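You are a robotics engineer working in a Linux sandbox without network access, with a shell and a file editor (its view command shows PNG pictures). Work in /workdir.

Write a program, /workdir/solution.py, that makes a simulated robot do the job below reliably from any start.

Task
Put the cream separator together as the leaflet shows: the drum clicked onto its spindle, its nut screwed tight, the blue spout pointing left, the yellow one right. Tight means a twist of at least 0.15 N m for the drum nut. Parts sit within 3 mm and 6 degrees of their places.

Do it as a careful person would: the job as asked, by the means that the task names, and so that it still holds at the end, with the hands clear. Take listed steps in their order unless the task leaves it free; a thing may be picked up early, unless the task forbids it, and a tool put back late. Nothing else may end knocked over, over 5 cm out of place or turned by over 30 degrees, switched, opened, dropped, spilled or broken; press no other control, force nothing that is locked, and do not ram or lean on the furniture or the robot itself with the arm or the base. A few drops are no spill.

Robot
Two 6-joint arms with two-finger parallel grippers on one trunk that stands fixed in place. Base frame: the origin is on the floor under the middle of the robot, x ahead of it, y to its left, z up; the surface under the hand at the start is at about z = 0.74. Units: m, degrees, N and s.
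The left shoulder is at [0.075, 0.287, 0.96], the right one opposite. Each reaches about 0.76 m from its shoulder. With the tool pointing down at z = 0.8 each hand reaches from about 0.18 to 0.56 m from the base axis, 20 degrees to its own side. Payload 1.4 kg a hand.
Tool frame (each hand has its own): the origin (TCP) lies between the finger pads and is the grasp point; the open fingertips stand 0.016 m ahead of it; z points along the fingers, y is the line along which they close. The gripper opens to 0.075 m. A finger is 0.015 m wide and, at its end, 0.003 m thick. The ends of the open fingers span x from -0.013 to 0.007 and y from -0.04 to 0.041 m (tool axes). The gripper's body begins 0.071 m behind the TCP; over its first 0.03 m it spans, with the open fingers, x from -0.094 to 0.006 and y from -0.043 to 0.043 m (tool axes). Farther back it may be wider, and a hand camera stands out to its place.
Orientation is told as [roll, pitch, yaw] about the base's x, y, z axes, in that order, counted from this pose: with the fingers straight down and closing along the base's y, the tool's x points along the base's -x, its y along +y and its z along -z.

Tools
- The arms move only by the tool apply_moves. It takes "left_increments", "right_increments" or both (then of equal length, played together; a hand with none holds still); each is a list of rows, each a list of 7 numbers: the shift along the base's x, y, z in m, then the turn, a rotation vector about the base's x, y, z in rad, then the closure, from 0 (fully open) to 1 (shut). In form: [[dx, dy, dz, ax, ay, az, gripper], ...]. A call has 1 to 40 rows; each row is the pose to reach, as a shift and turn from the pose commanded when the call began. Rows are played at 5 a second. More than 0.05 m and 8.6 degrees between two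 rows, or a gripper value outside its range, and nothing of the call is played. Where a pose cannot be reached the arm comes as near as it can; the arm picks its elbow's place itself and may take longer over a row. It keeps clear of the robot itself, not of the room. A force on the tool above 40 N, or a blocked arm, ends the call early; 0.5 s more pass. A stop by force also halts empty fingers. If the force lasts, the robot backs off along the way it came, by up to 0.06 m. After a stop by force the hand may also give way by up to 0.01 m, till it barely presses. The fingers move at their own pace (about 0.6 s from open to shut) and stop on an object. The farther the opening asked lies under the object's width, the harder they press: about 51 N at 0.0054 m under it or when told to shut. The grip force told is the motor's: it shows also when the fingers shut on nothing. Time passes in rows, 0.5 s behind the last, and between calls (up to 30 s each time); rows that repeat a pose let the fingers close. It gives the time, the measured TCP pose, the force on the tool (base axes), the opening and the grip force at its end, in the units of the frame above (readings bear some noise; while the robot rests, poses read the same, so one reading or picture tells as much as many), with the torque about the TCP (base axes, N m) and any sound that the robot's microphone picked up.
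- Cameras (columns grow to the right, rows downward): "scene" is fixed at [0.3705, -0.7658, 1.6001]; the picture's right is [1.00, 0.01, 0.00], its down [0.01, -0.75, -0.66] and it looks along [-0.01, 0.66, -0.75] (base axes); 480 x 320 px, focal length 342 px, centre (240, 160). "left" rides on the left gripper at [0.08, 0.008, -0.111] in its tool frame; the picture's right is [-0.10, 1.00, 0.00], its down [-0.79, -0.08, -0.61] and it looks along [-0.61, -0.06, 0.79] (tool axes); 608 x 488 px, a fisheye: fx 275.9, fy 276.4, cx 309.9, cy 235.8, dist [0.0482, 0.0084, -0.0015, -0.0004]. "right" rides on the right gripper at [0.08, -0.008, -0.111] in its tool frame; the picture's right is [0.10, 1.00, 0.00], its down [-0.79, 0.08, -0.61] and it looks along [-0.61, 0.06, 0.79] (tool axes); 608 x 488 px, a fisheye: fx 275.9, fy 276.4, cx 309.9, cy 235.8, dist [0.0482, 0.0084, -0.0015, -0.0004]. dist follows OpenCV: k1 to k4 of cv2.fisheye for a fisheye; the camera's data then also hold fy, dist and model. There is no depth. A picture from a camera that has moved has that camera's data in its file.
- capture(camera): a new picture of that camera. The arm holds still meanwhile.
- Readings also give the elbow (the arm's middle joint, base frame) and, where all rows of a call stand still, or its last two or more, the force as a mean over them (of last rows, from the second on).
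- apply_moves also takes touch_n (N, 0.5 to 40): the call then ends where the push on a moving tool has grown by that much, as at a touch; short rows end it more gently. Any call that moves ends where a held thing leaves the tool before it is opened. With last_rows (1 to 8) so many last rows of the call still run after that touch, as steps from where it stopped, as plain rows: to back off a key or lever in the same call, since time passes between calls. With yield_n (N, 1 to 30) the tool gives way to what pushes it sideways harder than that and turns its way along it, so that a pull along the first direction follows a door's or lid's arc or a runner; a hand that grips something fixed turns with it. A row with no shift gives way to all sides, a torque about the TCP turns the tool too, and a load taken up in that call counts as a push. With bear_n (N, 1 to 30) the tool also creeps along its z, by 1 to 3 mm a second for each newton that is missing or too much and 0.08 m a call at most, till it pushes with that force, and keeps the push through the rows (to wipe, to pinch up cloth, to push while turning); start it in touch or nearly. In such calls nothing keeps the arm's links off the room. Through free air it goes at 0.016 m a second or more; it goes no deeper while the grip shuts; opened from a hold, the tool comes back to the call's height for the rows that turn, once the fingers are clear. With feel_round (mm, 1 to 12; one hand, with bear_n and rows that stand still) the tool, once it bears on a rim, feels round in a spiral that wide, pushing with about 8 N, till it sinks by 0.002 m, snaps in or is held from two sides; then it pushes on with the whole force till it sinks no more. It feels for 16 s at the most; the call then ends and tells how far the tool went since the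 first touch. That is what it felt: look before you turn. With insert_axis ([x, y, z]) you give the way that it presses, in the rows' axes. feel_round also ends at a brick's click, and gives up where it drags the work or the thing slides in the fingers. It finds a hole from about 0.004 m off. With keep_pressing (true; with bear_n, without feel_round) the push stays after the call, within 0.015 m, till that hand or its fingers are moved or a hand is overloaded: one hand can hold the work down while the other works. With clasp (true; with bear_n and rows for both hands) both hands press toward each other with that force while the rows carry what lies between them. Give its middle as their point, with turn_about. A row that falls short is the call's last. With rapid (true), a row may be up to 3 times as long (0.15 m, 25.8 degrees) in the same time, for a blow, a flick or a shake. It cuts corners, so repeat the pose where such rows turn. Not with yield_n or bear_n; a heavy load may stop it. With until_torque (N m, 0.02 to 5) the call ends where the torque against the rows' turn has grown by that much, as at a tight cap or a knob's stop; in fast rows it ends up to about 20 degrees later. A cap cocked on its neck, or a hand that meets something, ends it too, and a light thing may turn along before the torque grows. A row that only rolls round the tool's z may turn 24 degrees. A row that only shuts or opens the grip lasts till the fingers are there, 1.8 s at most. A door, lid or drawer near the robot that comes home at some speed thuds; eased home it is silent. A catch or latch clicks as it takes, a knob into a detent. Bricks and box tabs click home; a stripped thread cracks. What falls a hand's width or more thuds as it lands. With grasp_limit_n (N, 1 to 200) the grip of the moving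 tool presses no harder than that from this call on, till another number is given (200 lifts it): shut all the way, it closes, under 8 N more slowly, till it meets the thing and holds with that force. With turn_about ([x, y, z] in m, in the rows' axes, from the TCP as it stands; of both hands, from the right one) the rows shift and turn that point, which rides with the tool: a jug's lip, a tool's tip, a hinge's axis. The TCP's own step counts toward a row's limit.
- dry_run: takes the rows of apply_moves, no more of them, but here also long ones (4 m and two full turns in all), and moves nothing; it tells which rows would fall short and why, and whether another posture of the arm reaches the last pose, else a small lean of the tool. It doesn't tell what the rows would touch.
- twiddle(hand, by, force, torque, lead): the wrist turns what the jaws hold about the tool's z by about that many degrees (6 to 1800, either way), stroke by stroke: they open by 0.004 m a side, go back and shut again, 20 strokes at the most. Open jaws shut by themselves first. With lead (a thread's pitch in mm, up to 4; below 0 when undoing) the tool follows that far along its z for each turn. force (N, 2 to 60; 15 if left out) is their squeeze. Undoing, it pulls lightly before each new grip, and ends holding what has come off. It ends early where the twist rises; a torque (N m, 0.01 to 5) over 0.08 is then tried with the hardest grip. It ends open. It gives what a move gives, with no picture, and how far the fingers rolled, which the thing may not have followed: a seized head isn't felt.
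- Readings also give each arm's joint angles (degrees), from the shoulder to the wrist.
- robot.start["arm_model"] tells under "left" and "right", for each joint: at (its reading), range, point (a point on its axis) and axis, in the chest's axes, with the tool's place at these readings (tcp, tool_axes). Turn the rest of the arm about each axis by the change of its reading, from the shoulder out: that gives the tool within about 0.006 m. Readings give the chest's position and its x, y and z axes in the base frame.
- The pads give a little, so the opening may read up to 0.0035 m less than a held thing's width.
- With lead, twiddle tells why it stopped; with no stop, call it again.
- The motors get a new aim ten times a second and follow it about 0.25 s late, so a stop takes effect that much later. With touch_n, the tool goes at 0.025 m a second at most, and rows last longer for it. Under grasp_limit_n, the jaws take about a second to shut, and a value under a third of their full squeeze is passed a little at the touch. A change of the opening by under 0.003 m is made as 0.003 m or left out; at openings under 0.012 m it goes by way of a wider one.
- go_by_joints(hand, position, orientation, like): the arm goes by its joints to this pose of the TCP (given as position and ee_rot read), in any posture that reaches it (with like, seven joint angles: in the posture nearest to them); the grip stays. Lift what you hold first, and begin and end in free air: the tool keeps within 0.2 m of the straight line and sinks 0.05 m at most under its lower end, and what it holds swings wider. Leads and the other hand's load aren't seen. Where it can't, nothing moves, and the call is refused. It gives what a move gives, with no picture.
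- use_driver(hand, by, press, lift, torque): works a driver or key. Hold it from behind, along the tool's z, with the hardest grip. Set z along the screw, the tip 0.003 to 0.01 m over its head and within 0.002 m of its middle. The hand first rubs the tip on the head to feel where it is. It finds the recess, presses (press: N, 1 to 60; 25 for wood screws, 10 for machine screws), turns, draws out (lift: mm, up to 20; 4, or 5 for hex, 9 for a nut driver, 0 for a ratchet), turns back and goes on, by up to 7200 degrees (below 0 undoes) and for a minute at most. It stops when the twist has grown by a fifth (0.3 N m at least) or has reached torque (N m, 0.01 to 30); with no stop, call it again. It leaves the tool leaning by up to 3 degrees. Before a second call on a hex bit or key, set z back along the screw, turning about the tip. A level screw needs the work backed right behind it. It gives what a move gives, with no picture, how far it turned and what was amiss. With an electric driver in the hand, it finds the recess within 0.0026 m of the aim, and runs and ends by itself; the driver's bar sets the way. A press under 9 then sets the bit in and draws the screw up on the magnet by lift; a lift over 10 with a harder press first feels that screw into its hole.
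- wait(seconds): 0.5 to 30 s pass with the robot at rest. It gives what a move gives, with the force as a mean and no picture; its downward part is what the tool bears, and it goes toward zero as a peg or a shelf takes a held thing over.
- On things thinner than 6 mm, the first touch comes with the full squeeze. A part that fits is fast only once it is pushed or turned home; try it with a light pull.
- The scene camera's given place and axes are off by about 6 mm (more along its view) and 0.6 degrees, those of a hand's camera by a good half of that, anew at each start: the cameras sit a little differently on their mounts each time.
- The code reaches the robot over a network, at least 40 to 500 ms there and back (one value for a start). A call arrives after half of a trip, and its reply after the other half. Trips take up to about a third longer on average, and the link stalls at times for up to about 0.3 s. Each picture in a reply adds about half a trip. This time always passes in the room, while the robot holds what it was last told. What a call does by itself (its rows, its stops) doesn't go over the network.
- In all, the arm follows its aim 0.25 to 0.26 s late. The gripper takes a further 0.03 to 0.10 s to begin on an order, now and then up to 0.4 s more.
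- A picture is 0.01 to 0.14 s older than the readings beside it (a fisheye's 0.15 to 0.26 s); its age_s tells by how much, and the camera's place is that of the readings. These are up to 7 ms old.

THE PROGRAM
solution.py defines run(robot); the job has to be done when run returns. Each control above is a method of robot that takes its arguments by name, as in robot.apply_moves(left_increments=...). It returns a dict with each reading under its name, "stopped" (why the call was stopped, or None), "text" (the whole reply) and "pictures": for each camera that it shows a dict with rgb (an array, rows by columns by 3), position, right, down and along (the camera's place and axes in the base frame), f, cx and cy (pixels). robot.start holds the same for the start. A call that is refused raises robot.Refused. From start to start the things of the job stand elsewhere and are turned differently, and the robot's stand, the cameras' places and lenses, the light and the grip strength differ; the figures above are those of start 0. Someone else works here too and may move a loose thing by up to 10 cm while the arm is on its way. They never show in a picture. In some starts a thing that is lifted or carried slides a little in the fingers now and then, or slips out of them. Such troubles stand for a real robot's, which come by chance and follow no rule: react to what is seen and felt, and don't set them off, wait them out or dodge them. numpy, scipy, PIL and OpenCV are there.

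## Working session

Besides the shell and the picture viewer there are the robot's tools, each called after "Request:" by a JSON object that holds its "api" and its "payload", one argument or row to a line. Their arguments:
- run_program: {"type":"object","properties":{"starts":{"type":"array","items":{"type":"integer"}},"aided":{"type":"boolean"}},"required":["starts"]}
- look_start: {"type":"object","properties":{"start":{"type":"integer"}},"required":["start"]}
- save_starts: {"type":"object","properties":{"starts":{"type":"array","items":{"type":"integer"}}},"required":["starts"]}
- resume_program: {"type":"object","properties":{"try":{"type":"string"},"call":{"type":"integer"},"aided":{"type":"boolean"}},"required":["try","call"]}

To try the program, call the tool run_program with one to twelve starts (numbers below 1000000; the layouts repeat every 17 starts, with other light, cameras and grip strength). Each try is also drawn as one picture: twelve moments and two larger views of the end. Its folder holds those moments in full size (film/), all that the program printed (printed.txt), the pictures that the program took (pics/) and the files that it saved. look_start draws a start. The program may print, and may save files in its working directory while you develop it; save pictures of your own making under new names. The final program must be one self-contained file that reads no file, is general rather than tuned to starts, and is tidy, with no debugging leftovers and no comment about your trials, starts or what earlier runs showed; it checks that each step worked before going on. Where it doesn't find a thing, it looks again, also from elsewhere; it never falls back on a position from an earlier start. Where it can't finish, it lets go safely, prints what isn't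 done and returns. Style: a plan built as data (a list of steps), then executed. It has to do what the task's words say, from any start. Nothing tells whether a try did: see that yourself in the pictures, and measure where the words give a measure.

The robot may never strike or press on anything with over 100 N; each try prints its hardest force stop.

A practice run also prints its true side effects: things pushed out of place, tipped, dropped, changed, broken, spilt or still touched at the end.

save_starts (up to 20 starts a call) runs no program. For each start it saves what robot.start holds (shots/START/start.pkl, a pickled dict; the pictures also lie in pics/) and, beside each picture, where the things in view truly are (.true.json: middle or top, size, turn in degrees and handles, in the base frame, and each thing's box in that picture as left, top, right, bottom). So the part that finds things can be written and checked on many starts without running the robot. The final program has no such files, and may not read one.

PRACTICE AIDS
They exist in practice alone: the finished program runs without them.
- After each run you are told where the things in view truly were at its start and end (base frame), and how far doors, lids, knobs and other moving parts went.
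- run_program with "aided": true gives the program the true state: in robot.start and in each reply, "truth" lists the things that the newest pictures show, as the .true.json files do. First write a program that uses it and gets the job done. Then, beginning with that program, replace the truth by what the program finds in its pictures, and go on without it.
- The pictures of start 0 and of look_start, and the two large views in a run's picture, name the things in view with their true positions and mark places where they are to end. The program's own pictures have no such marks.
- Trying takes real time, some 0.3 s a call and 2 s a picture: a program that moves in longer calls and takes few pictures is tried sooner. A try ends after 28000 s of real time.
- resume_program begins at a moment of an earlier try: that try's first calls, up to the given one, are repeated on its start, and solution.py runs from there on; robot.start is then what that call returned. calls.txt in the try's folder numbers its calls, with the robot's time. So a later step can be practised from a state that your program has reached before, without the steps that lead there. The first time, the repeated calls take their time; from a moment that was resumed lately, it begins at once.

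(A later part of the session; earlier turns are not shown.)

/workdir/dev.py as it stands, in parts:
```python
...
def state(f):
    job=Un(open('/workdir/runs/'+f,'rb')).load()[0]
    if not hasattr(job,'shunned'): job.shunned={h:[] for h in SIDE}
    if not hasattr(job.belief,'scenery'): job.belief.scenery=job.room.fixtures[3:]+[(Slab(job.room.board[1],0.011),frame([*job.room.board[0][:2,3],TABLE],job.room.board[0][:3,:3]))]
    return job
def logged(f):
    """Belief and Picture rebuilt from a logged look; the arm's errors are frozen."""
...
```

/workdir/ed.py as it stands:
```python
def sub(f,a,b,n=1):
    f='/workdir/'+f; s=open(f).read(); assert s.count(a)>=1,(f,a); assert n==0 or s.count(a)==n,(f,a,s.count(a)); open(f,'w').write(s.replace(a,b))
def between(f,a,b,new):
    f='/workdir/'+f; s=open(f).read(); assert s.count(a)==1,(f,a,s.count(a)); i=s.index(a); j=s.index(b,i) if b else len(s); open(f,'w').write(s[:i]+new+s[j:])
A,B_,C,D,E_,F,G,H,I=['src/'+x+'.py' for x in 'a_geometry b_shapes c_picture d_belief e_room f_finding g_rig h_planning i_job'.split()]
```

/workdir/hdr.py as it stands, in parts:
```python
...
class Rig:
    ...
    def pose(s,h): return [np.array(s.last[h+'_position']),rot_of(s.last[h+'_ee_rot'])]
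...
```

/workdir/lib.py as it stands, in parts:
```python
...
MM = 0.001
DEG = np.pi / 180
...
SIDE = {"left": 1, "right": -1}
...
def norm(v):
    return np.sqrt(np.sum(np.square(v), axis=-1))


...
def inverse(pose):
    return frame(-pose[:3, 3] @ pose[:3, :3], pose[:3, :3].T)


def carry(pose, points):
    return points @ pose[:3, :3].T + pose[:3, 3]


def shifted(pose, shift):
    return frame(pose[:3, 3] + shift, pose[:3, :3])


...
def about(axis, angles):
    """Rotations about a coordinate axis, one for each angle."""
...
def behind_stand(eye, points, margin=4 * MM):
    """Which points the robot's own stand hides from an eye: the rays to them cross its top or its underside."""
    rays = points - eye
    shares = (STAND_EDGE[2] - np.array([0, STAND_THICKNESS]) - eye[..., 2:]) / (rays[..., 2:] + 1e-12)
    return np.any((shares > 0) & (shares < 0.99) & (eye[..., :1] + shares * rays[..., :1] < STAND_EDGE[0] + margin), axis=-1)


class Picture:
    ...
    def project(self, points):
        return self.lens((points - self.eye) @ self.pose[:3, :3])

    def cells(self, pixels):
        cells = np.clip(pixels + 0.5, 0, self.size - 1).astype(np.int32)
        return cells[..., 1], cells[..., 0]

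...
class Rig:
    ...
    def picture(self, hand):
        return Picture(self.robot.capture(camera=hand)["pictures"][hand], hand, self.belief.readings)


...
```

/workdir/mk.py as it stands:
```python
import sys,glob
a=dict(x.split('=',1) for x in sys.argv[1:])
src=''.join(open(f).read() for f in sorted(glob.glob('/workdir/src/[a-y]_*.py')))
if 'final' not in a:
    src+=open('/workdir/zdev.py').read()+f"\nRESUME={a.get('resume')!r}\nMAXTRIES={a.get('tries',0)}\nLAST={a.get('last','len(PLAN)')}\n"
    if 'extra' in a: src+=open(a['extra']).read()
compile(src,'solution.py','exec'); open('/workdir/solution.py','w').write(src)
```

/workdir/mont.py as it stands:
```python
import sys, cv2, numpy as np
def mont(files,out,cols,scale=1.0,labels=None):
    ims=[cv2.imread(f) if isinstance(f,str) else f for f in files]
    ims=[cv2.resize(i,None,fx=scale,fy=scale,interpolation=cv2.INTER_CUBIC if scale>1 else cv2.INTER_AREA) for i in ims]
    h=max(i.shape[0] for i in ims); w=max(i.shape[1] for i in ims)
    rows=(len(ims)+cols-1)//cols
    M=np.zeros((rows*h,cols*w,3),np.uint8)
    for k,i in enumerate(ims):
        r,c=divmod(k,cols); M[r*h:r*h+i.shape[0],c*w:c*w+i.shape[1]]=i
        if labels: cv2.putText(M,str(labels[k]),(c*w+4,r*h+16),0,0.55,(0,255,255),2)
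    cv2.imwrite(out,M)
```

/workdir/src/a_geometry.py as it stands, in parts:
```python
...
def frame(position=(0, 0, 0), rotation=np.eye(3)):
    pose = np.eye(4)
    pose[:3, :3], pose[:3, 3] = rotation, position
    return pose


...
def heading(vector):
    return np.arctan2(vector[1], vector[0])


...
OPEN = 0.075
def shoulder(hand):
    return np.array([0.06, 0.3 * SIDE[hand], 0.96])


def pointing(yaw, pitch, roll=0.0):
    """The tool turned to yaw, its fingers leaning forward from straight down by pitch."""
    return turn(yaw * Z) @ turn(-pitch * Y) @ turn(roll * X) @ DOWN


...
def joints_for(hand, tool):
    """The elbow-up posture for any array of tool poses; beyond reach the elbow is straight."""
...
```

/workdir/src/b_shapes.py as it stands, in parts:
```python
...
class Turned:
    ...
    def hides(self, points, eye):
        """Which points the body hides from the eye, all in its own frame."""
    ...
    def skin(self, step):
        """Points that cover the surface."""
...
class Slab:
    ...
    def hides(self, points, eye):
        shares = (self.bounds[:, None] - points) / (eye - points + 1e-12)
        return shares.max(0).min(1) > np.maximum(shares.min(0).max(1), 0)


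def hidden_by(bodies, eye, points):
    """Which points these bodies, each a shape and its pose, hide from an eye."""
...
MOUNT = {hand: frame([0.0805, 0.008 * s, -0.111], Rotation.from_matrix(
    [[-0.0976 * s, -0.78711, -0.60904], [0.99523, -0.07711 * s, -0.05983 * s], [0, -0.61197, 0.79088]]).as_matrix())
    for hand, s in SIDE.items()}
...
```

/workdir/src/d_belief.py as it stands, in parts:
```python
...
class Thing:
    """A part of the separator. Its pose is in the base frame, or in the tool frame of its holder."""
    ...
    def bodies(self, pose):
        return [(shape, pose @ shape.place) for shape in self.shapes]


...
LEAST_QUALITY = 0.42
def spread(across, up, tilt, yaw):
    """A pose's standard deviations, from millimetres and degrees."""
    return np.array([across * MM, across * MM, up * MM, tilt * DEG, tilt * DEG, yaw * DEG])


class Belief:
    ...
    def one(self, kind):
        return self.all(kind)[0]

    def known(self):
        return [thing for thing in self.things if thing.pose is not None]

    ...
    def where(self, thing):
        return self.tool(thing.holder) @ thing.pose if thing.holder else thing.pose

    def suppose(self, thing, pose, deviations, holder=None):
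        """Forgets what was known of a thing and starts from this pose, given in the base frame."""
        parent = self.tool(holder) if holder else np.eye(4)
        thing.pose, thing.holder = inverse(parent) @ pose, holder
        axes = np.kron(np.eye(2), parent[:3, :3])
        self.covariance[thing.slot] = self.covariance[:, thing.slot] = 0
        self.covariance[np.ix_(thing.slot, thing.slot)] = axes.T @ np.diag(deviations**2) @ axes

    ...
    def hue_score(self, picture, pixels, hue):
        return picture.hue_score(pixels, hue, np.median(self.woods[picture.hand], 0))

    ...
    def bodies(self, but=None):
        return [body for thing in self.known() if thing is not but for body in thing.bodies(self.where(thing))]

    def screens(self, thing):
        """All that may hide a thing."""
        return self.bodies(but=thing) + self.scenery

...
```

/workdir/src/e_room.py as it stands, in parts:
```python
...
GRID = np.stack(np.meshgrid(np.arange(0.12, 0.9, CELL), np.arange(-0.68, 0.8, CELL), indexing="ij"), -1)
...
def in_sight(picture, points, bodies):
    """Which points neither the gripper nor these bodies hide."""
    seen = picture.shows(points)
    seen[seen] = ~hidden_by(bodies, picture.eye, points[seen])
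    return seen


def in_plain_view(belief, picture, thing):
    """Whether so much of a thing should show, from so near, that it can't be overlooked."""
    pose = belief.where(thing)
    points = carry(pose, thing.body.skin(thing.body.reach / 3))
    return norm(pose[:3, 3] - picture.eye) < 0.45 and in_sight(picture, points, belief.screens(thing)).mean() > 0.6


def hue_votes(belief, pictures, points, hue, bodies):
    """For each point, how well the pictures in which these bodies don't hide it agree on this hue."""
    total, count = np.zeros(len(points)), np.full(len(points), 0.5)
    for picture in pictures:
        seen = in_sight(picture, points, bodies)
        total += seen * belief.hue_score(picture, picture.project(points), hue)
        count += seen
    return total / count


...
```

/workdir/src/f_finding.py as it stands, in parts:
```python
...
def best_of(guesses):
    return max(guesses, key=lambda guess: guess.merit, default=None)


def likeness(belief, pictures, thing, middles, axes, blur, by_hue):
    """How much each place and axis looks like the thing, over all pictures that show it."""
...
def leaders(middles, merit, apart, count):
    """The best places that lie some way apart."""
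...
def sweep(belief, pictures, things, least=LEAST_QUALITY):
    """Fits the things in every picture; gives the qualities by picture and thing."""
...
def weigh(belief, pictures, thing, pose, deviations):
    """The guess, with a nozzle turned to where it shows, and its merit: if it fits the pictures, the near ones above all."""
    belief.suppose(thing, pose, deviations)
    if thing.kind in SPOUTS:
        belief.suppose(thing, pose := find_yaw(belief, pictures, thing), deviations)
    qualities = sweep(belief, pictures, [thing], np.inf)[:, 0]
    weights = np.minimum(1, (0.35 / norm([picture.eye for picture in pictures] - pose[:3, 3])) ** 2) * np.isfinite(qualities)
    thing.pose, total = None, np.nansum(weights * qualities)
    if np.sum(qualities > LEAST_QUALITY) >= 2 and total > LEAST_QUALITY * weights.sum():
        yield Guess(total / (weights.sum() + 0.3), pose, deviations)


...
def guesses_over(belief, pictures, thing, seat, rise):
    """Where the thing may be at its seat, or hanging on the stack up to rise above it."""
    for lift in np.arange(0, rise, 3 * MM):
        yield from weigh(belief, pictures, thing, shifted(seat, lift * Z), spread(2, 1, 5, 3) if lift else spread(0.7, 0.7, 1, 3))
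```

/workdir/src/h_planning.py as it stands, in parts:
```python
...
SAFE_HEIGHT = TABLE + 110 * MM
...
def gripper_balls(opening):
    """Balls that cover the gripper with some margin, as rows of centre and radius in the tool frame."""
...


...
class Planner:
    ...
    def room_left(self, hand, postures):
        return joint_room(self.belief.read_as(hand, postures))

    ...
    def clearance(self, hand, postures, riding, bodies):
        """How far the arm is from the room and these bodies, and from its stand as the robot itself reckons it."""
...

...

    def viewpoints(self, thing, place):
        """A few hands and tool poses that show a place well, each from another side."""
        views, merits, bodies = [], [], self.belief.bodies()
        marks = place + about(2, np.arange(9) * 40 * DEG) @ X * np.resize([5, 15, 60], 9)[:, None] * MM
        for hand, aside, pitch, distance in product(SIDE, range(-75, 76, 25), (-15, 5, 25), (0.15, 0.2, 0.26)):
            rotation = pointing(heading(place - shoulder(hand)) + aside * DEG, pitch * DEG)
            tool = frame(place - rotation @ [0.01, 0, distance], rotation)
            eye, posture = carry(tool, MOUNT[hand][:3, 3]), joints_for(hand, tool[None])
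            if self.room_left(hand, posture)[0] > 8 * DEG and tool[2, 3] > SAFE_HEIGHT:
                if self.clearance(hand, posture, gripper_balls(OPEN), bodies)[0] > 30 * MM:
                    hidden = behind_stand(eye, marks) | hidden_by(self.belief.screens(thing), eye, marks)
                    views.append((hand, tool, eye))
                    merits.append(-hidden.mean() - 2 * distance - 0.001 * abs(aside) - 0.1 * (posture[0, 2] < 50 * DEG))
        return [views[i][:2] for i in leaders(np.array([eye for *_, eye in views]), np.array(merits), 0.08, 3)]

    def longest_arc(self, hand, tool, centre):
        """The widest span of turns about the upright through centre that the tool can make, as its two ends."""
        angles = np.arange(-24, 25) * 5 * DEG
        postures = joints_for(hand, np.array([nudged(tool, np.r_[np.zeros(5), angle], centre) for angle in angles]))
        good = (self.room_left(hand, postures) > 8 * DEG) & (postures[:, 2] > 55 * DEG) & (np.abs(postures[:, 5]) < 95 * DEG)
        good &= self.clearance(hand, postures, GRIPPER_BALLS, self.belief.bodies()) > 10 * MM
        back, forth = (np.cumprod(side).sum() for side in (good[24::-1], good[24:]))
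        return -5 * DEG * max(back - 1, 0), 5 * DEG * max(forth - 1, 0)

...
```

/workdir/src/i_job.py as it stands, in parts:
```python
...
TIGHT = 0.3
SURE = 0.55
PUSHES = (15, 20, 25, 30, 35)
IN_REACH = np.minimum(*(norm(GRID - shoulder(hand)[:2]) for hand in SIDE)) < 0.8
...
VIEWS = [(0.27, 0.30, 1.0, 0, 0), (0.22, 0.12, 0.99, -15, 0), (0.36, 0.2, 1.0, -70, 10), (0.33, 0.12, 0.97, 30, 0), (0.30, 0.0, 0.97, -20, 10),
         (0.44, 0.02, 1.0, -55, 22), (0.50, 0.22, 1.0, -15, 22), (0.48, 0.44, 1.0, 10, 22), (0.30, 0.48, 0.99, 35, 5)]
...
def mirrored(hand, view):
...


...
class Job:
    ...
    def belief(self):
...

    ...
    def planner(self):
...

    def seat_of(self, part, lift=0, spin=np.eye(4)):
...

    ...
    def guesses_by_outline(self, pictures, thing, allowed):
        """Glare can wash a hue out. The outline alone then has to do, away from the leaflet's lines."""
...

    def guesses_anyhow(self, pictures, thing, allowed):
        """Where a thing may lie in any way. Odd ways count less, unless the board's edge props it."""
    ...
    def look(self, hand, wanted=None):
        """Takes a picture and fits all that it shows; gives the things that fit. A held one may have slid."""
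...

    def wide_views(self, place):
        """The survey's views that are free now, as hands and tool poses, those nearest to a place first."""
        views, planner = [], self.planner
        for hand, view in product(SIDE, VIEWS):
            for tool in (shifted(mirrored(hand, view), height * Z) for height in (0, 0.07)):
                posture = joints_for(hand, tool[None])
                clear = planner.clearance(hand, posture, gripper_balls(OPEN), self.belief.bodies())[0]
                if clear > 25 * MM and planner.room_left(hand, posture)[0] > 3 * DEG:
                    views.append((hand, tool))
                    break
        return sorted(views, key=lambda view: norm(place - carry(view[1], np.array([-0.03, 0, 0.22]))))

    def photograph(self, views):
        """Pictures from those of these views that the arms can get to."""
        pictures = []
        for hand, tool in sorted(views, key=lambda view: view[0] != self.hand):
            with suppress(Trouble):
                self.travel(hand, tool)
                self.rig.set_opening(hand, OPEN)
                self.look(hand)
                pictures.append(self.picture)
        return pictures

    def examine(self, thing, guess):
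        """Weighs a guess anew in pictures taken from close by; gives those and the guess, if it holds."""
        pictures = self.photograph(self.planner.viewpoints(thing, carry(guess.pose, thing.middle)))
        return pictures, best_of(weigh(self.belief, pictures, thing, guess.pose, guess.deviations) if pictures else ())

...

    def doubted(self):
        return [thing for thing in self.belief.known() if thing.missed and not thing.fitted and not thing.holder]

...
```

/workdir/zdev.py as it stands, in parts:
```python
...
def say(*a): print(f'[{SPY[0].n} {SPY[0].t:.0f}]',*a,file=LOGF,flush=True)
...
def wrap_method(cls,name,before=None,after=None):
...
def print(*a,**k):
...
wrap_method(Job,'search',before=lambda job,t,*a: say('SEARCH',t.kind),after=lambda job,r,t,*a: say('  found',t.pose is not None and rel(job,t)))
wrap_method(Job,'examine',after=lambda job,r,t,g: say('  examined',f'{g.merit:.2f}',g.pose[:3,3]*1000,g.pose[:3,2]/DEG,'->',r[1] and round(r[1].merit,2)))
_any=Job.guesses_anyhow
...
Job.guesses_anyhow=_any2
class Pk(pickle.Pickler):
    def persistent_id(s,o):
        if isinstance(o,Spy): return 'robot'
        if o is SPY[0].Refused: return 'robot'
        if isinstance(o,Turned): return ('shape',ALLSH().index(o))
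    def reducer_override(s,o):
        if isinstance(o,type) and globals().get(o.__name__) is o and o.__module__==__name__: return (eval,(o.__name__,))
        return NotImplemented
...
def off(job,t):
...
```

```bash
cd /workdir; export OMP_NUM_THREADS=1 OPENBLAS_NUM_THREADS=1; cat > t46.py <<'E'
from dev import *
job=state('050_start46/state05.pkl'); B0=job.belief
ims=[]
for run,ns in (('052_start46',(207,211,215)),('052_start46',(239,243,247)),('052_start46',(227,231,235)),('050_start46',(212,216,220,224,228,232))):
    L=[logged(f'runs/{run}/look{n:04}.pkl') for n in ns]
    B=L[0][0]; B.scenery=B0.scenery
    B.things.append(Thing('drum nut',np.arange(6)+len(B.covariance))); B.covariance=np.zeros((len(B.covariance)+6,)*2); B.woods=B0.woods
    job.rig.belief=B; t=B.things[-1]; P=[p for _,p in L]
    allowed=norm(GRID-[0.35,-0.28])<0.25
    G=sorted(job.guesses_anyhow(P,t,allowed),key=lambda g:-g.merit)
    for g in G[:6]:
        hs=[];cs=[]
        for p in P:
            sk=t.body.skin(3*MM); sk=sk[~t.body.hides(sk,carry(inverse(g.pose),p.eye))]*[0.8,0.8,0.8]+[0,0,0.0013]; pts=carry(g.pose,sk); pts=pts[in_sight(p,pts,B.screens(t))]
            if len(pts)>10:
                hs.append(B.hue_score(p,p.project(pts),'brass').mean()); sh=np.log((np.median(p.rgb[p.cells(p.project(pts))],0)+6)/np.median(B.woods[p.hand],0)); cs.append([sh[0]-sh[1],sh[2]-sh[1],sh[1]])
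        print(ns,round(g.merit,2),g.pose[:3,3]*1000,g.pose[:2,2]/DEG,np.round(hs,2),np.mean(cs,0))
E
python3 t46.py
```

```text
(207, 211, 215) 0.58 [ 427.42 -348.85  745.09] [22.3  -6.63] [0.3  0.58 0.35] [ 0.02 -0.93 -0.36]
(207, 211, 215) 0.44 [ 431.69 -349.7   741.23] [-9.18  1.54] [0.3  0.68 0.35] [ 0.02 -0.91 -0.38]
(207, 211, 215) 0.43 [ 429.54 -349.13  751.17] [ 8.19 -0.22] [0.32 0.7  0.37] [ 0.01 -0.88 -0.38]
(239, 243, 247) 0.64 [ 425.65 -349.64  746.02] [26.19 -0.65] [0.21 0.32 0.45] [ 0.03 -1.06 -0.51]
(239, 243, 247) 0.31 [ 427.93 -350.45  752.9 ] [6.35 1.89] [0.25 0.4  0.5 ] [ 0.01 -0.89 -0.52]
(227, 231, 235) 0.58 [ 426.5  -350.5   743.07] [23.63  3.2 ] [0.26 0.6  0.33] [ 0.02 -0.92 -0.34]
(227, 231, 235) 0.42 [ 430.95 -349.97  739.61] [-4.19 -0.91] [0.29 0.7  0.37] [ 0.01 -0.86 -0.37]
(227, 231, 235) 0.39 [ 429.69 -349.92  750.95] [1.5  0.05] [0.29 0.7  0.38] [ 0.02 -0.9  -0.37]
(212, 216, 220, 224, 228, 232) 0.52 [ 156.49 -214.56  770.25] [56.21  1.07] [0.08 0.16 0.02] [ 0.08 -0.01 -1.13]
(212, 216, 220, 224, 228, 232) 0.46 [ 425.37 -348.74  746.94] [27.39 -3.78] [0.37 0.37 0.67] [ 0.04 -0.64 -0.21]
(212, 216, 220, 224, 228, 232) 0.42 [ 178.58 -235.16  772.13] [-56.73  -1.2 ] [0.05 0.16 0.17] [-0.08 -0.06 -0.02]
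```

```bash
cd /workdir; export OMP_NUM_THREADS=1 OPENBLAS_NUM_THREADS=1; cat > t47.py <<'E'
from dev import *
import os,collections
res=collections.defaultdict(list)
for run in sorted(glob.glob('runs/050_start*')+glob.glob('runs/048_start*')):
    try: job=state(run[5:]+'/state00.pkl')
    except Exception as e: print(run,e); continue
    W=job.belief.woods; per=collections.defaultdict(list)
    for f in sorted(glob.glob(run+'/look*.pkl'))[::3]:
        B,p=logged(f); B.woods=W; B.scenery=job.belief.scenery
        for t in B.known():
            if t.kind in('base',) or norm(t.pose[:3,3]-p.eye)>0.4 or (t.kind=='cone disc' and t is not B.one('cone disc')): continue
            sk=t.body.skin(t.body.reach/5); n=len(sk); sk=sk[~t.body.hides(sk,carry(inverse(t.pose),p.eye))]; pts=carry(t.pose,sk); m=len(pts); pts=pts[in_sight(p,pts,B.screens(t))]
            if len(pts)>0.5*m and len(pts)>10:
                sh=np.log((p.rgb[p.cells(p.project(pts))]+6.)/np.median(W[p.hand],0))
                per[t.kind].append([*np.median(np.c_[sh[:,0]-sh[:,1],sh[:,2]-sh[:,1],sh[:,1]],0),B.hue_score(p,p.project(pts),t.hue).mean()])
    for k,v in per.items(): res[k].append(np.r_[np.median(v,0),np.min(np.array(v)[:,3])])
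for k,v in res.items():
    v=np.array(v); print(k,len(v),'mean',v.mean(0),'sd',v.std(0),'minhue',np.sort(v[:,3])[:3])
print(np.array(res['drum nut']))
E
time python3 t47.py
```

```text
drum bottom 18 mean [-0.31  0.36  0.26  0.71  0.45] sd [0.01 0.03 0.16 0.09 0.17] minhue [0.55 0.56 0.58]
cone disc 18 mean [-0.25  0.3   0.31  0.62  0.47] sd [0.03 0.04 0.07 0.11 0.07] minhue [0.47 0.49 0.53]
drum hood 18 mean [-0.22  0.28  0.05  0.52  0.37] sd [0.04 0.03 0.1  0.08 0.06] minhue [0.4  0.41 0.42]
skim spout 17 mean [-0.63  0.67 -0.05  0.64  0.6 ] sd [0.03 0.02 0.06 0.05 0.07] minhue [0.54 0.56 0.57]
milk tank 18 mean [-0.28  0.33 -0.05  0.65  0.44] sd [0.03 0.05 0.11 0.11 0.13] minhue [0.49 0.51 0.52]
top disc 18 mean [ 0.61  0.15 -0.51  0.56  0.46] sd [0.07 0.04 0.08 0.03 0.07] minhue [0.5  0.53 0.53]
milk float 18 mean [ 0.18 -0.24  0.29  0.6   0.33] sd [0.07 0.1  0.19 0.17 0.16] minhue [0.24 0.28 0.36]
cream spout 18 mean [-0.1  -0.62  0.2   0.65  0.53] sd [0.01 0.04 0.08 0.05 0.07] minhue [0.57 0.58 0.61]
drum nut 18 mean [-0.05 -0.34 -0.17  0.33  0.2 ] sd [0.06 0.2  0.16 0.1  0.07] minhue [0.18 0.19 0.2 ]
float chamber 17 mean [-0.28  0.34  0.46  0.83  0.71] sd [0.01 0.01 0.12 0.04 0.13] minhue [0.74 0.77 0.79]
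tank stopper 17 mean [-0.22  0.26 -0.85  0.5   0.39] sd [0.04 0.04 0.22 0.1  0.08] minhue [0.22 0.39 0.4 ]
[[-0.1  -0.09  0.11  0.2   0.18]
 [-0.09 -0.34 -0.27  0.27  0.17]
 [-0.06 -0.26 -0.22  0.27  0.17]
 [ 0.02 -0.6  -0.33  0.47  0.39]
 [-0.02 -0.45 -0.4   0.44  0.2 ]
 [ 0.   -0.52 -0.25  0.43  0.29]
 [-0.03 -0.49 -0.11  0.46  0.23]
 [-0.18  0.04 -0.15  0.18  0.12]
 [-0.09 -0.09  0.05  0.2   0.17]
 [-0.05 -0.49 -0.16  0.45  0.28]
 [ 0.01 -0.45 -0.36  0.44  0.19]
 [-0.09 -0.27  0.    0.25  0.18]
 [-0.1  -0.16 -0.11  0.29  0.19]
 [ 0.03 -0.57 -0.23  0.33  0.15]
 [-0.02 -0.44 -0.33  0.43  0.07]
 [ 0.05 -0.51 -0.28  0.28  0.28]
 [-0.13  0.    0.16  0.19  0.16]
 [-0.   -0.5  -0.25  0.45  0.24]]
real	0m41.999s
user	0m37.740s
sys	0m3.747s
```

```bash
cd /workdir; export OMP_NUM_THREADS=1 OPENBLAS_NUM_THREADS=1; cat > t46.py <<'E'
from dev import *
job=state('050_start46/state05.pkl'); B0=job.belief
for rep in range(2):
  for run,ns in (('052_start46',(207,211,215)),('052_start46',(239,243,247)),('052_start46',(219,223)),('050_start46',(212,216,220,224,228,232)),('050_start46',(266,270,274)),('050_start46',(357,361,365))):
    try: L=[logged(f'runs/{run}/look{n:04}.pkl') for n in ns]
    except Exception as e: print(e); continue
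    B=L[0][0]; B.scenery=B0.scenery
    B.things=[t for t in B.things if t.kind!='drum nut']
    B.things.append(Thing('drum nut',np.arange(6)+len(B.covariance))); B.covariance=np.zeros((len(B.covariance)+6,)*2); B.woods=B0.woods
    job.rig.belief=B; t=B.things[-1]; P=[p for _,p in L]
    allowed=norm(GRID-[0.35,-0.28])<0.25
    G=sorted(job.guesses_anyhow(P,t,allowed),key=lambda g:-g.merit)
    for g in G[:6]:
        l=[likeness(B,P,t,carry(g.pose,t.middle)[None],g.pose[None,:3,2],b,True)[0] for b in (1,2)]
        print(ns,round(g.merit,2),g.pose[:3,3]*1000,g.pose[:2,2]/DEG,np.round(l,2))
E
python3 t46.py
```

```text
(207, 211, 215) 0.58 [ 427.42 -348.85  745.09] [22.3  -6.63] [0.18 0.23]
(207, 211, 215) 0.44 [ 431.69 -349.7   741.23] [-9.18  1.54] [0.17 0.25]
(207, 211, 215) 0.43 [ 429.54 -349.13  751.17] [ 8.19 -0.22] [0.17 0.24]
(239, 243, 247) 0.64 [ 425.65 -349.64  746.02] [26.19 -0.65] [0.15 0.2 ]
(239, 243, 247) 0.31 [ 427.93 -350.45  752.9 ] [6.35 1.89] [0.11 0.17]
(219, 223) 0.49 [ 425.97 -348.15  746.48] [25.65 -4.66] [0.09 0.11]
(212, 216, 220, 224, 228, 232) 0.54 [ 178.95 -182.93  765.51] [-55.56   8.16] [0.07 0.13]
(212, 216, 220, 224, 228, 232) 0.46 [ 426.02 -348.35  746.56] [27.84 -3.04] [0.1  0.12]
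(212, 216, 220, 224, 228, 232) 0.46 [ 424.92 -350.61  750.75] [21.6   0.74] [0.1  0.12]
(212, 216, 220, 224, 228, 232) 0.41 [ 178.26 -210.86  768.42] [-56.7  -0.1] [0.07 0.12]
(266, 270, 274) 0.49 [ 181.48 -166.21  763.49] [-55.39   6.02] [0.11 0.17]
(266, 270, 274) 0.45 [ 423.58 -349.72  749.18] [33.26  3.12] [0.06 0.08]
(207, 211, 215) 0.59 [ 427.39 -348.86  745.22] [23.04 -3.  ] [0.17 0.23]
(207, 211, 215) 0.43 [ 430.78 -349.75  740.55] [-4.96  2.28] [0.17 0.25]
(207, 211, 215) 0.43 [ 429.03 -349.18  755.75] [ 6.44 -1.32] [0.18 0.25]
(239, 243, 247) 0.63 [ 425.28 -349.28  746.54] [27.01 -4.01] [0.16 0.2 ]
(219, 223) 0.39 [ 436.07 -350.77  740.09] [-6.13 -0.93] [0.08 0.12]
(219, 223) 0.33 [ 433.29 -349.83  744.32] [-23.95   0.99] [0.09 0.13]
(212, 216, 220, 224, 228, 232) 0.52 [ 170.24 -178.83  765.88] [-56.27   0.86] [0.09 0.13]
(212, 216, 220, 224, 228, 232) 0.48 [ 426.5  -348.35  745.4 ] [32.52  0.2 ] [0.1  0.14]
(212, 216, 220, 224, 228, 232) 0.41 [ 178.04 -209.63  767.28] [-56.69  -0.23] [0.07 0.12]
(212, 216, 220, 224, 228, 232) 0.37 [ 168.3  -158.61  769.77] [56.99 -3.52] [0.08 0.12]
(266, 270, 274) 0.45 [ 425.21 -349.87  748.67] [33.34  3.66] [0.06 0.08]
(266, 270, 274) 0.34 [ 180.47 -167.14  761.53] [-56.65   4.88] [0.08 0.14]
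```

```bash
cd /workdir; export OMP_NUM_THREADS=1 OPENBLAS_NUM_THREADS=1; grep -n "def pointing" -A8 src/a_geometry.py; grep -n "def joint_room" -B3 -A10 src/a_geometry.py; grep -n "LIMITS\|RANGE" src/a_geometry.py; cat > t48.py <<'E'
from dev import *
job=state('050_start46/state05.pkl'); t=job.belief.one('drum nut'); t0=time.time()
for x in (0.17,0.225,0.3,0.45,0.6,0.7):
    print(x,[''.join(h[0] for h,_ in job.planner.viewpoints(t,np.array([x,y,0.747]))) for y in (-0.6,-0.45,-0.3,-0.2,-0.1,0,0.15,0.3,0.45,0.6)])
print(time.time()-t0)
E
python3 t48.py
```

```text
121:def pointing(yaw, pitch, roll=0.0):
122-    """The tool turned to yaw, its fingers leaning forward from straight down by pitch."""
123-    return turn(yaw * Z) @ turn(-pitch * Y) @ turn(roll * X) @ DOWN
124-
125-
126-def about(axis, angles):
127-    """Rotations about a coordinate axis, one for each angle."""
128-    i, j = (axis + 1) % 3, (axis + 2) % 3
129-    rotation = np.zeros(np.shape(angles) + (3, 3))
179-    return np.cross(axes, point - points).T
180-
181-
182:def joint_room(joints):
183-    return np.minimum(joints - JOINT_LOW, JOINT_HIGH - joints).min(-1)
184-
185-
186-def weight_torques(tool, points, axes):
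187-    """The torque that the arm's own weight puts on each joint."""
188-    middles = [(points[1] + points[2]) / 2, (points[2] + points[3]) / 2, points[3], points[4],
189-               points[4] + 0.07 * tool[:3, 2]]
190-    masses = np.triu(np.tile([0, 1.2, 0.9, 0.4, 0.4, 0.6], (6, 1)))[:, 1:]
191-    levers = np.einsum("jm,jmk->jk", masses, np.array(middles)[None] - points[:, None])
192-    return np.sum(axes * np.cross(levers, -9.81 * Z), axis=1)
0.17 ['rrr', 'r', '', '', '', '', '', '', 'l', 'lll']
0.225 ['rrr', 'r', 'r', '', '', '', '', 'l', 'l', 'lll']
0.3 ['rrr', 'rrr', 'r', 'r', '', '', 'l', 'l', 'lll', 'lll']
0.45 ['rrr', 'rrr', 'rrr', 'rrr', 'rr', '', 'lll', 'lll', 'lll', 'lll']
0.6 ['', 'rrr', 'rrr', 'rr', '', '', 'lll', 'lll', 'lll', 'll']
0.7 ['', '', '', '', '', '', '', '', '', '']
9.253904819488525
```

```bash
cd /workdir; export OMP_NUM_THREADS=1 OPENBLAS_NUM_THREADS=1; sed -n 110,180p src/a_geometry.py; cat > t48.py <<'E'
from dev import *
job=state('050_start46/state05.pkl'); t=job.belief.one('drum nut'); P=job.planner
for place in ([0.45,0,0.747],[0.225,-0.1,0.747],[0.65,0,0.747]):
  place=np.array(place); print(place)
  for hand,aside,pitch,distance in product(['right'],(-50,0,50),(-15,5,25),(0.15,0.26)):
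    rotation = pointing(heading(place - shoulder(hand)) + aside * DEG, pitch * DEG)
    tool = frame(place - rotation @ [0.01, 0, distance], rotation); q=joints_for(hand,tool[None])
    print(aside,pitch,distance,tool[:3,3],q[0]/DEG,P.room_left(hand,q)/DEG,P.clearance(hand,q,gripper_balls(OPEN),job.belief.bodies())*1000)
E
python3 t48.py
```

```text
DOWN = np.diag([-1.0, 1.0, -1.0])
JOINT_LOW = np.array([-140, -60, 25, -88, 2, -118]) * DEG
JOINT_HIGH = np.array([110, 118, 160, 88, 178, 118]) * DEG
WRIST_TO_TOOL = np.array([0.044, 0, 0.1663])
OPEN = 0.075


def shoulder(hand):
    return np.array([0.06, 0.3 * SIDE[hand], 0.96])


def pointing(yaw, pitch, roll=0.0):
    """The tool turned to yaw, its fingers leaning forward from straight down by pitch."""
    return turn(yaw * Z) @ turn(-pitch * Y) @ turn(roll * X) @ DOWN


def about(axis, angles):
    """Rotations about a coordinate axis, one for each angle."""
    i, j = (axis + 1) % 3, (axis + 2) % 3
    rotation = np.zeros(np.shape(angles) + (3, 3))
    rotation[..., axis, axis] = 1
    rotation[..., i, i] = rotation[..., j, j] = np.cos(angles)
    rotation[..., j, i] = np.sin(angles)
    rotation[..., i, j] = -np.sin(angles)
    return rotation


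def linkage(hand, joints):
    """Tool poses, points on the joint axes and the axes, for any array of postures."""
    s = SIDE[hand]
    links = [((0, 0, 0), 2, -s, 0), ((0.02, 0, 0), 1, 1, 0), ((0, 0, 0.264), 1, 1, 0),
             ((-0.06, 0, 0.245), 1, 1, 0), ((0, 0, 0.074), 0, -s, np.pi / 2), ((0, 0, 0), 2, -s, 0)]
    point, rotation, points, axes = shoulder(hand), about(2, 0 * joints[..., 0]), [], []
    for i, (offset, axis, sense, zero) in enumerate(links):
        point = point + rotation @ offset
        points.append(point)
        axes.append(sense * rotation[..., axis])
        rotation = rotation @ about(axis, sense * (joints[..., i] - zero))
    tool = np.zeros(joints.shape[:-1] + (4, 4))
    tool[..., :3, :3], tool[..., :3, 3], tool[..., 3, 3] = rotation, point + rotation @ WRIST_TO_TOOL, 1
    return tool, np.stack(points, -2), np.stack(axes, -2)


def tool_at(hand, joints):
    return linkage(hand, joints)[0]


def joints_for(hand, tool):
    """The elbow-up posture for any array of tool poses; beyond reach the elbow is straight."""
    s, rotation = SIDE[hand], tool[..., :3, :3]
    wrist = tool[..., :3, 3] - rotation @ WRIST_TO_TOOL - shoulder(hand)
    yaw = np.arctan2(wrist[..., 1], wrist[..., 0])
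    local = about(2, -yaw) @ rotation
    pitch = np.arctan2(local[..., 0, 2], local[..., 2, 2]) % (2 * np.pi)
    lean = -np.arcsin(np.clip(local[..., 1, 2], -1, 1))
    local = about(0, -lean) @ about(1, -pitch) @ local
    roll = np.arctan2(local[..., 1, 0], local[..., 0, 0])
    out = norm(wrist[..., :2]) - 0.02 - 0.074 * np.sin(pitch)
    up = wrist[..., 2] - 0.074 * np.cos(pitch)
    upper, lower = 0.264, np.hypot(0.245, 0.06)
    bend = np.arccos(np.clip((out**2 + up**2 - upper**2 - lower**2) / (2 * upper * lower), -1, 1))
    lift = np.arctan2(out, up) - np.arctan2(lower * np.sin(bend), upper + lower * np.cos(bend))
    elbow = bend + np.arctan2(0.06, 0.245)
    return np.stack([-s * yaw, lift, elbow, pitch - lift - elbow, np.pi / 2 - s * lean, -s * roll], -1)


def point_slopes(hand, joints, point):
    """How a point that rides with the tool moves with each joint."""
    _, points, axes = linkage(hand, joints)
    return np.cross(axes, point - points).T

[0.45 0.   0.75]
-50 -15 0.15 [ 0.5  -0.01  0.89] [ 27.5   75.46  13.76 102.39  80.44  38.96] [-15.56] [8.58]
-50 -15 0.26 [ 0.53 -0.02  1.  ] [ 25.78  66.95  13.76 111.17  80.79  37.25] [-24.26] [46.88]
-50 5 0.15 [0.45 0.   0.9 ] [35.31 69.57 13.76 93.31 93.7  47.63] [-11.05] [29.]
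-50 5 0.26 [0.44 0.   1.01] [ 36.12  58.76  13.76 104.16  93.75  48.44] [-17.06] [29.]
-50 25 0.15 [0.4  0.01 0.89] [ 46.01  36.35  77.51  52.42 111.11  55.87] [34.07] [25.88]
-50 25 0.26 [0.35 0.02 0.99] [ 51.42  31.11  62.93  74.36 112.29  61.55] [12.39] [29.]
0 -15 0.15 [0.49 0.03 0.89] [ 37.57  76.51  13.76 104.73  90.     0.  ] [-17.84] [29.]
0 -15 0.26 [0.51 0.05 1.  ] [ 37.57  68.59  13.76 112.65  90.     0.  ] [-25.68] [29.]
0 5 0.15 [ 0.45 -0.    0.9 ] [37.57 69.84 13.76 91.39 90.    0.  ] [-11.05] [29.]
0 5 0.26 [ 0.44 -0.01  1.01] [ 37.57  58.97  13.76 102.27  90.     0.  ] [-15.23] [29.]
0 25 0.15 [ 0.41 -0.03  0.89] [37.57 25.81 95.04 34.15 90.    0.  ] [52.16] [29.]
0 25 0.26 [ 0.37 -0.06  0.99] [37.57 12.55 89.95 52.5  90.    0.  ] [34.06] [29.]
50 -15 0.15 [0.45 0.05 0.89] [ 47.64  75.46  13.76 102.39  99.56 -38.96] [-15.39] [-2.6]
50 -15 0.26 [0.45 0.08 1.  ] [ 49.36  66.95  13.76 111.17  99.21 -37.25] [-24.1] [29.]
50 5 0.15 [ 0.45 -0.    0.9 ] [ 39.83  69.57  13.76  93.31  86.3  -47.63] [-11.05] [29.]
50 5 0.26 [ 0.45 -0.01  1.01] [ 39.02  58.76  13.76 104.16  86.25 -48.44] [-17.17] [29.]
50 25 0.15 [ 0.45 -0.05  0.89] [ 29.13  36.35  77.51  52.42  68.89 -55.87] [33.3] [29.]
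50 25 0.26 [ 0.45 -0.1   0.99] [ 23.72  31.11  62.93  74.36  67.71 -61.55] [11.22] [29.]
[ 0.23 -0.1   0.75]
-50 -15 0.15 [ 0.27 -0.1   0.89] [33.92 26.79 96.64 69.17 81.8  32.54] [16.95] [29.]
-50 -15 0.26 [ 0.3 -0.1  1. ] [31.58 29.56 68.   95.37 82.32 30.24] [-9.45] [29.]
-50 5 0.15 [ 0.22 -0.1   0.9 ] [ 46.32   3.07 119.89  53.55  93.58  45.73] [33.3] [29.]
-50 5 0.26 [ 0.21 -0.1   1.01] [47.77 -1.08 98.86 78.83 93.67 47.19] [8.11] [29.]
-50 25 0.15 [ 0.17 -0.1   0.89] [ 68.06 -11.83 136.26  45.48 113.    65.53] [23.61] [8.31]
-50 25 0.26 [ 0.12 -0.1   0.99] [ 80.36 -16.72 116.59  75.44 114.59  78.86] [12.48] [29.]
0 -15 0.15 [ 0.26 -0.06  0.89] [50.48 34.48 84.83 75.69 90.   -0.  ] [10.59] [29.]
0 -15 0.26 [ 0.27 -0.04  1.  ] [ 50.48  41.74  48.43 104.83  90.    -0.  ] [-19.02] [29.]
0 5 0.15 [ 0.22 -0.1   0.9 ] [ 50.48   4.51 118.38  52.11  90.     0.  ] [34.63] [29.]
0 5 0.26 [ 0.22 -0.11  1.01] [50.48 -0.31 98.13 77.18 90.    0.  ] [9.63] [29.]
0 25 0.15 [ 0.19 -0.14  0.89] [ 50.48 -26.63 147.08  34.55  90.     0.  ] [13.2] [-13.]
0 25 0.26 [ 0.16 -0.18  0.99] [ 50.48 -39.6  129.64  64.96  90.    -0.  ] [21.22] [27.]
50 -15 0.15 [ 0.22 -0.05  0.89] [ 67.03  26.79  96.64  69.17  98.2  -32.54] [17.63] [16.43]
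50 -15 0.26 [ 0.21 -0.02  1.  ] [ 69.37  29.56  68.    95.37  97.68 -30.24] [-8.57] [29.]
50 5 0.15 [ 0.23 -0.1   0.9 ] [ 54.64   3.07 119.89  53.55  86.42 -45.73] [33.12] [27.66]
50 5 0.26 [ 0.23 -0.11  1.01] [ 53.18  -1.08  98.86  78.83  86.33 -47.19] [7.88] [29.]
50 25 0.15 [ 0.23 -0.15  0.89] [ 32.89 -11.83 136.26  45.48  67.   -65.53] [24.61] [27.74]
50 25 0.26 [ 0.24 -0.2   0.99] [ 20.59 -16.72 116.59  75.44  65.41 -78.86] [11.24] [29.]
[0.65 0.   0.75]
-50 -15 0.15 [ 0.69 -0.02  0.89] [19.14 78.6  13.76 98.87 79.99 41.2 ] [-12.03] [-33.]
-50 -15 0.26 [ 0.72 -0.03  1.  ] [ 17.73  71.55  13.76 106.16  80.27  39.79] [-19.25] [-9.]
-50 5 0.15 [0.65 0.   0.9 ] [25.26 74.57 13.76 88.34 93.73 48.2 ] [-11.05] [-9.02]
-50 5 0.26 [0.64 0.   1.01] [25.87 65.89 13.76 97.06 93.77 48.81] [-11.05] [29.]
-50 25 0.15 [0.6  0.02 0.89] [ 33.05  73.63  13.76  78.03 110.53  53.44] [-11.05] [-6.]
-50 25 0.26 [0.56 0.04 0.99] [ 36.83  63.98  13.76  89.09 111.44  57.37] [-11.05] [29.]
0 -15 0.15 [0.69 0.02 0.89] [ 26.95  79.31  13.76 101.92  90.     0.  ] [-15.03] [-5.85]
0 -15 0.26 [0.72 0.03 1.  ] [ 26.95  72.71  13.76 108.52  90.     0.  ] [-21.57] [27.73]
0 5 0.15 [ 0.65 -0.    0.9 ] [26.95 74.74 13.76 86.5  90.    0.  ] [-11.05] [-7.42]
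0 5 0.26 [ 0.64 -0.01  1.01] [26.95 66.02 13.76 95.22 90.    0.  ] [-11.05] [29.]
0 25 0.15 [ 0.6  -0.02  0.89] [26.95 72.72 13.76 68.52 90.    0.  ] [-11.05] [-9.]
0 25 0.26 [ 0.56 -0.05  0.99] [26.95 61.23 13.76 80.01 90.    0.  ] [-11.05] [18.]
50 -15 0.15 [0.66 0.05 0.89] [ 34.77  78.6   13.76  98.87 100.01 -41.2 ] [-11.88] [29.]
50 -15 0.26 [0.67 0.07 1.  ] [ 36.18  71.55  13.76 106.16  99.73 -39.79] [-19.1] [29.]
50 5 0.15 [ 0.65 -0.    0.9 ] [ 28.65  74.57  13.76  88.34  86.27 -48.2 ] [-11.05] [-1.]
50 5 0.26 [ 0.65 -0.01  1.01] [ 28.04  65.89  13.76  97.06  86.23 -48.81] [-11.05] [29.]
50 25 0.15 [ 0.64 -0.05  0.89] [ 20.85  73.63  13.76  78.03  69.47 -53.44] [-11.05] [-25.]
50 25 0.26 [ 0.63 -0.1   0.99] [ 17.08  63.98  13.76  89.09  68.56 -57.37] [-11.05] [15.47]
```

```bash
cd /workdir; export OMP_NUM_THREADS=1 OPENBLAS_NUM_THREADS=1; cat > e7.py <<'E'
from ed import *
between(H,'    def viewpoints(','    def longest_arc(','''    def free_views(self, hand, tools):
        """Which of these tool poses the open hand can take with room to spare."""
        postures = joints_for(hand, tools)
        clear = self.clearance(hand, postures, gripper_balls(OPEN), self.belief.bodies())
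        return (clear > 22 * MM) & (self.room_left(hand, postures) > 5 * DEG) & (tools[:, 2, 3] > SAFE_HEIGHT + 15 * MM)

    def viewpoints(self, thing, place):
        """A few hands and tool poses that show a place well, each from another side."""
        marks = place + about(2, np.arange(9) * 40 * DEG) @ X * np.resize([5, 15, 60], 9)[:, None] * MM
        views, eyes, merits, screens = [], [], [], self.belief.screens(thing)
        for hand in SIDE:
            rotations = [pointing(heading(place - shoulder(hand)) + aside * DEG, pitch * DEG)
                         for aside in range(-75, 76, 25) for pitch in (-15, 5, 25, 45)]
            tools = np.array([frame(place - rotation @ [0.01, 0, distance], rotation)
                              for rotation in rotations for distance in (0.15, 0.2, 0.26, 0.33)])
            for tool in tools[self.free_views(hand, tools)]:
                eye = carry(tool, MOUNT[hand][:3, 3])
                hidden = behind_stand(eye, marks) | hidden_by(screens, eye, marks)
                views.append((hand, tool))
                eyes.append(eye)
                merits.append(-hidden.mean() - 2 * norm(eye - place) - 0.2 * (1 + tool[2, 2]))
        return [views[i] for i in leaders(np.array(eyes), np.array(merits), 0.09, 3)]

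''')
between(I,'    def wide_views(','    def photograph(','''    def wide_views(self, place):
        """The survey's views that are free now, as hands and tool poses, those nearest to a place first."""
        views = []
        for hand, view in product(SIDE, VIEWS):
            tools = np.array([shifted(mirrored(hand, view), height * Z) for height in (0, 0.07)])
            views += [(hand, tool) for tool in tools[self.planner.free_views(hand, tools)][:1]]
        return sorted(views, key=lambda view: norm(place - carry(view[1], np.array([-0.03, 0, 0.22]))))

''')
between(I,'    def examine(','    def doubted(','''    def guesses_round(self, place, within, pictures, thing, part, last):
        """Where a thing may be near a place, the likeliest first: on the table, at its last pose, or on the stack."""
        if not pictures:
            return []
        allowed = (self.room.to_edge > 0) & IN_REACH & (norm(GRID - place[:2]) < within)
        guesses = list(self.guesses_anyhow(pictures, thing, allowed))
        if last is not None and norm(carry(last, thing.middle) - place) < within:
            guesses += weigh(self.belief, pictures, thing, last, spread(3, 2, 4, 4))
        if part and norm((place - self.seat_of(part)[:3, 3])[:2]) < within / 2:
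            guesses += guesses_over(self.belief, pictures, thing, self.seat_of(part), part.clear * MM)
        return sorted(guesses or self.guesses_by_outline(pictures, thing, allowed), key=lambda guess: -guess.merit)

    def search(self, thing, part=None):
        """Looks for a thing round where it was last, then farther off. A doubtful find gets a closer look."""
        last, thing.pose, pictures, refuted = thing.pose, None, [], []
        place = self.belief.one("base").pose[:3, 3] if last is None else carry(last, thing.middle)
        wide = self.wide_views(place)
        for views, within in ((self.planner.viewpoints(thing, place), 0.15), (wide[:4], 0.3), (wide[4:], 2)):
            pictures += self.photograph(views)
            for guess in self.guesses_round(place, within, pictures, thing, part, last)[:3]:
                middle, closest = carry(guess.pose, thing.middle), pictures
                if any(norm(middle - wrong) < 20 * MM for wrong in refuted):
                    continue
                if guess.merit < SURE and norm(middle - place) > 30 * MM:
                    closest = self.photograph(self.planner.viewpoints(thing, middle))
                    guess = best_of(self.guesses_round(middle, 30 * MM, closest, thing, part, guess.pose))
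                if guess and guess.merit > LIKELY:
                    self.belief.suppose(thing, guess.pose, guess.deviations)
                    sweep(self.belief, closest, [thing])
                    thing.missed, thing.faint = False, norm(carry(thing.pose, thing.middle) - place) < 4 * MM
                    return
                refuted.append(middle)

''')
sub(I,'SURE = 0.55\n','LIKELY, SURE = 0.36, 0.58\n')
sub(F,'''    weights = np.minimum(1, (0.35 / norm([picture.eye for picture in pictures] - pose[:3, 3])) ** 2) * np.isfinite(qualities)
    thing.pose, total = None, np.nansum(weights * qualities)
    if np.sum(qualities > LEAST_QUALITY) >= 2 and total > LEAST_QUALITY * weights.sum():
''','''    shares = np.array([share_in_sight(belief, picture, thing) for picture in pictures]) * np.isfinite(qualities)
    weights = shares * np.minimum(1, (0.35 / norm([picture.eye for picture in pictures] - pose[:3, 3])) ** 2)
    thing.pose, total = None, np.nansum(weights * qualities)
    if np.sum((qualities > LEAST_QUALITY) & (shares > 0.25)) >= 2 and total > LEAST_QUALITY * weights.sum():
''')
between(E_,'def in_plain_view(','def hue_votes(','''def share_in_sight(belief, picture, thing):
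    points = carry(belief.where(thing), thing.body.skin(thing.body.reach / 3))
    return in_sight(picture, points, belief.screens(thing)).mean()


def in_plain_view(belief, picture, thing):
    """Whether so much of a thing should show, from so near, that it can't be overlooked."""
    return norm(belief.where(thing)[:3, 3] - picture.eye) < 0.45 and share_in_sight(belief, picture, thing) > 0.6


''')
between('zdev.py',"wrap_method(Job,'examine'","class Pk(","""wrap_method(Job,'guesses_round',after=lambda job,L,place,within,P,*a: say('  guesses',within,len(P),' ; '.join(f'{g.merit:.2f} {g.pose[:3,3]*1000} {g.pose[:2,2]/DEG}' for g in L[:4])))
""")
E
python3 e7.py; cat > t48.py <<'E'
from dev import *
for st in ('050_start46/state05.pkl','050_start48/state21.pkl'):
  job=state(st); t=job.belief.one('drum nut'); t0=time.time()
  for x in (0.17,0.225,0.3,0.45,0.6,0.7):
    print(x,[''.join(h[0] for h,_ in job.planner.viewpoints(t,np.array([x,y,0.747]))) for y in (-0.6,-0.45,-0.3,-0.2,-0.1,0,0.15,0.3,0.45,0.6)])
  print(time.time()-t0,len(job.wide_views(np.zeros(3))))
E
python3 t48.py; python3 t46.py | head -14; cat t27.py
```

```text
0.17 ['rrr', 'rrr', 'rlr', 'lll', 'lll', 'lrl', 'rrl', 'lrr', 'lll', 'lll']
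0.225 ['rrr', 'rrr', 'rrr', 'rrr', 'lll', 'llr', 'lrl', 'llr', 'lll', 'lll']
0.3 ['rrr', 'rrr', 'rrr', 'rrr', 'lll', 'llr', 'lll', 'lll', 'lll', 'lll']
0.45 ['rrr', 'rrr', 'rrr', 'rrr', 'rrr', 'rlr', 'llr', 'lll', 'lll', 'lll']
0.6 ['rrr', 'rrr', 'rrr', 'rlr', 'rrl', 'lll', 'lll', 'lll', 'lll', 'lll']
0.7 ['rrr', 'rrr', 'rrr', 'rrr', 'lrl', 'llr', 'lll', 'lll', 'lll', 'lll']
5.451123476028442 18
0.17 ['rrr', 'rrr', 'rrl', 'llr', 'lrr', 'rlr', 'lll', 'llr', 'lll', 'lll']
0.225 ['rrr', 'rrr', 'rrr', 'rrr', 'lrr', 'llr', 'lll', 'lll', 'lll', 'lll']
0.3 ['rrr', 'rrr', 'rrr', 'rrr', 'rrr', 'rlr', 'lll', 'lll', 'lll', 'lll']
0.45 ['rrr', 'rrr', 'rrr', 'rrr', 'rrr', 'rlr', 'lll', 'lll', 'lll', 'lll']
0.6 ['rrr', 'rrr', 'rrr', 'rrr', 'rrr', 'llr', 'lll', 'lll', 'lll', 'lll']
0.7 ['rrr', 'rrr', 'rrr', 'rrr', 'rrl', 'lrl', 'lll', 'lll', 'lll', 'lll']
4.836335897445679 10
(207, 211, 215) 0.58 [ 427.42 -348.85  745.09] [22.3  -6.63] [0.18 0.23]
(207, 211, 215) 0.43 [ 431.69 -349.7   741.23] [-9.18  1.54] [0.17 0.25]
(207, 211, 215) 0.42 [ 429.54 -349.13  751.17] [ 8.19 -0.22] [0.17 0.24]
(207, 211, 215) 0.3 [ 417.   -189.62  768.99] [-55.05   2.41] [0.09 0.12]
(239, 243, 247) 0.63 [ 425.65 -349.64  746.02] [26.19 -0.65] [0.15 0.2 ]
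(239, 243, 247) 0.3 [ 427.93 -350.45  752.9 ] [6.35 1.89] [0.11 0.17]
(219, 223) 0.47 [ 425.97 -348.15  746.48] [25.65 -4.66] [0.09 0.11]
(212, 216, 220, 224, 228, 232) 0.54 [ 178.95 -182.93  765.51] [-55.56   8.16] [0.07 0.13]
(212, 216, 220, 224, 228, 232) 0.45 [ 426.02 -348.35  746.56] [27.84 -3.04] [0.1  0.12]
(212, 216, 220, 224, 228, 232) 0.45 [ 424.92 -350.61  750.75] [21.6   0.74] [0.1  0.12]
(212, 216, 220, 224, 228, 232) 0.42 [ 178.26 -210.86  768.42] [-56.7  -0.1] [0.07 0.12]
(266, 270, 274) 0.49 [ 181.48 -166.21  763.49] [-55.39   6.02] [0.11 0.17]
(266, 270, 274) 0.41 [ 423.58 -349.72  749.18] [33.26  3.12] [0.06 0.08]
(207, 211, 215) 0.58 [ 427.39 -348.86  745.22] [23.04 -3.  ] [0.17 0.23]
from dev import *
from t26 import audit
class R0:
    Refused=KeyError
def rechart(d):
    job=state(d+'/state00.pkl'); S=pickle.load(open(f'runs/{d}/survey.pkl','rb'))
    P=[Picture(x,h,{k:Reading(**v) for k,v in r.items()}) for x,h,r in S]
    rd=job.belief.readings; job.rig.belief=Belief(KINDS); job.rig.belief.follow(rd); job.room=Room(); t=time.time(); job.chart(P); print(f'{time.time()-t:.0f}s',end=' '); return job,P
if __name__=='__main__':
  for a in sys.argv[1:]:
    for d in sorted(glob.glob(f'runs/{a}')):
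        job,P=rechart(d[5:]); audit(job,int(d.split('start')[1]))
```

```bash
cd /workdir; cat > x_nut.py <<'E'
def before(job):
    for kind,ds in (('drum nut',([0,0,0],[-0.09,0.04,0],[-0.24,0.17,0])),('milk float',([0.06,-0.07,0],)),('tank stopper',([0.06,0.07,0],)),('drum hood',([-0.06,0.07,0],))):
      t=job.belief.one(kind); keep=t.pose
      for d in ds:
        t.pose=shifted(keep,d); job.search(t)
        if t.pose is not None: say('FOUND',kind,t.pose[:3,3]*1000,t.pose[:3,2]/DEG,(t.pose-keep)[:3,3]*1000)
        else: t.pose=keep
    return 5
E
python3 mk.py resume=050_start46/state05.pkl extra=x_nut.py last=10
```

```text
(no output)
```

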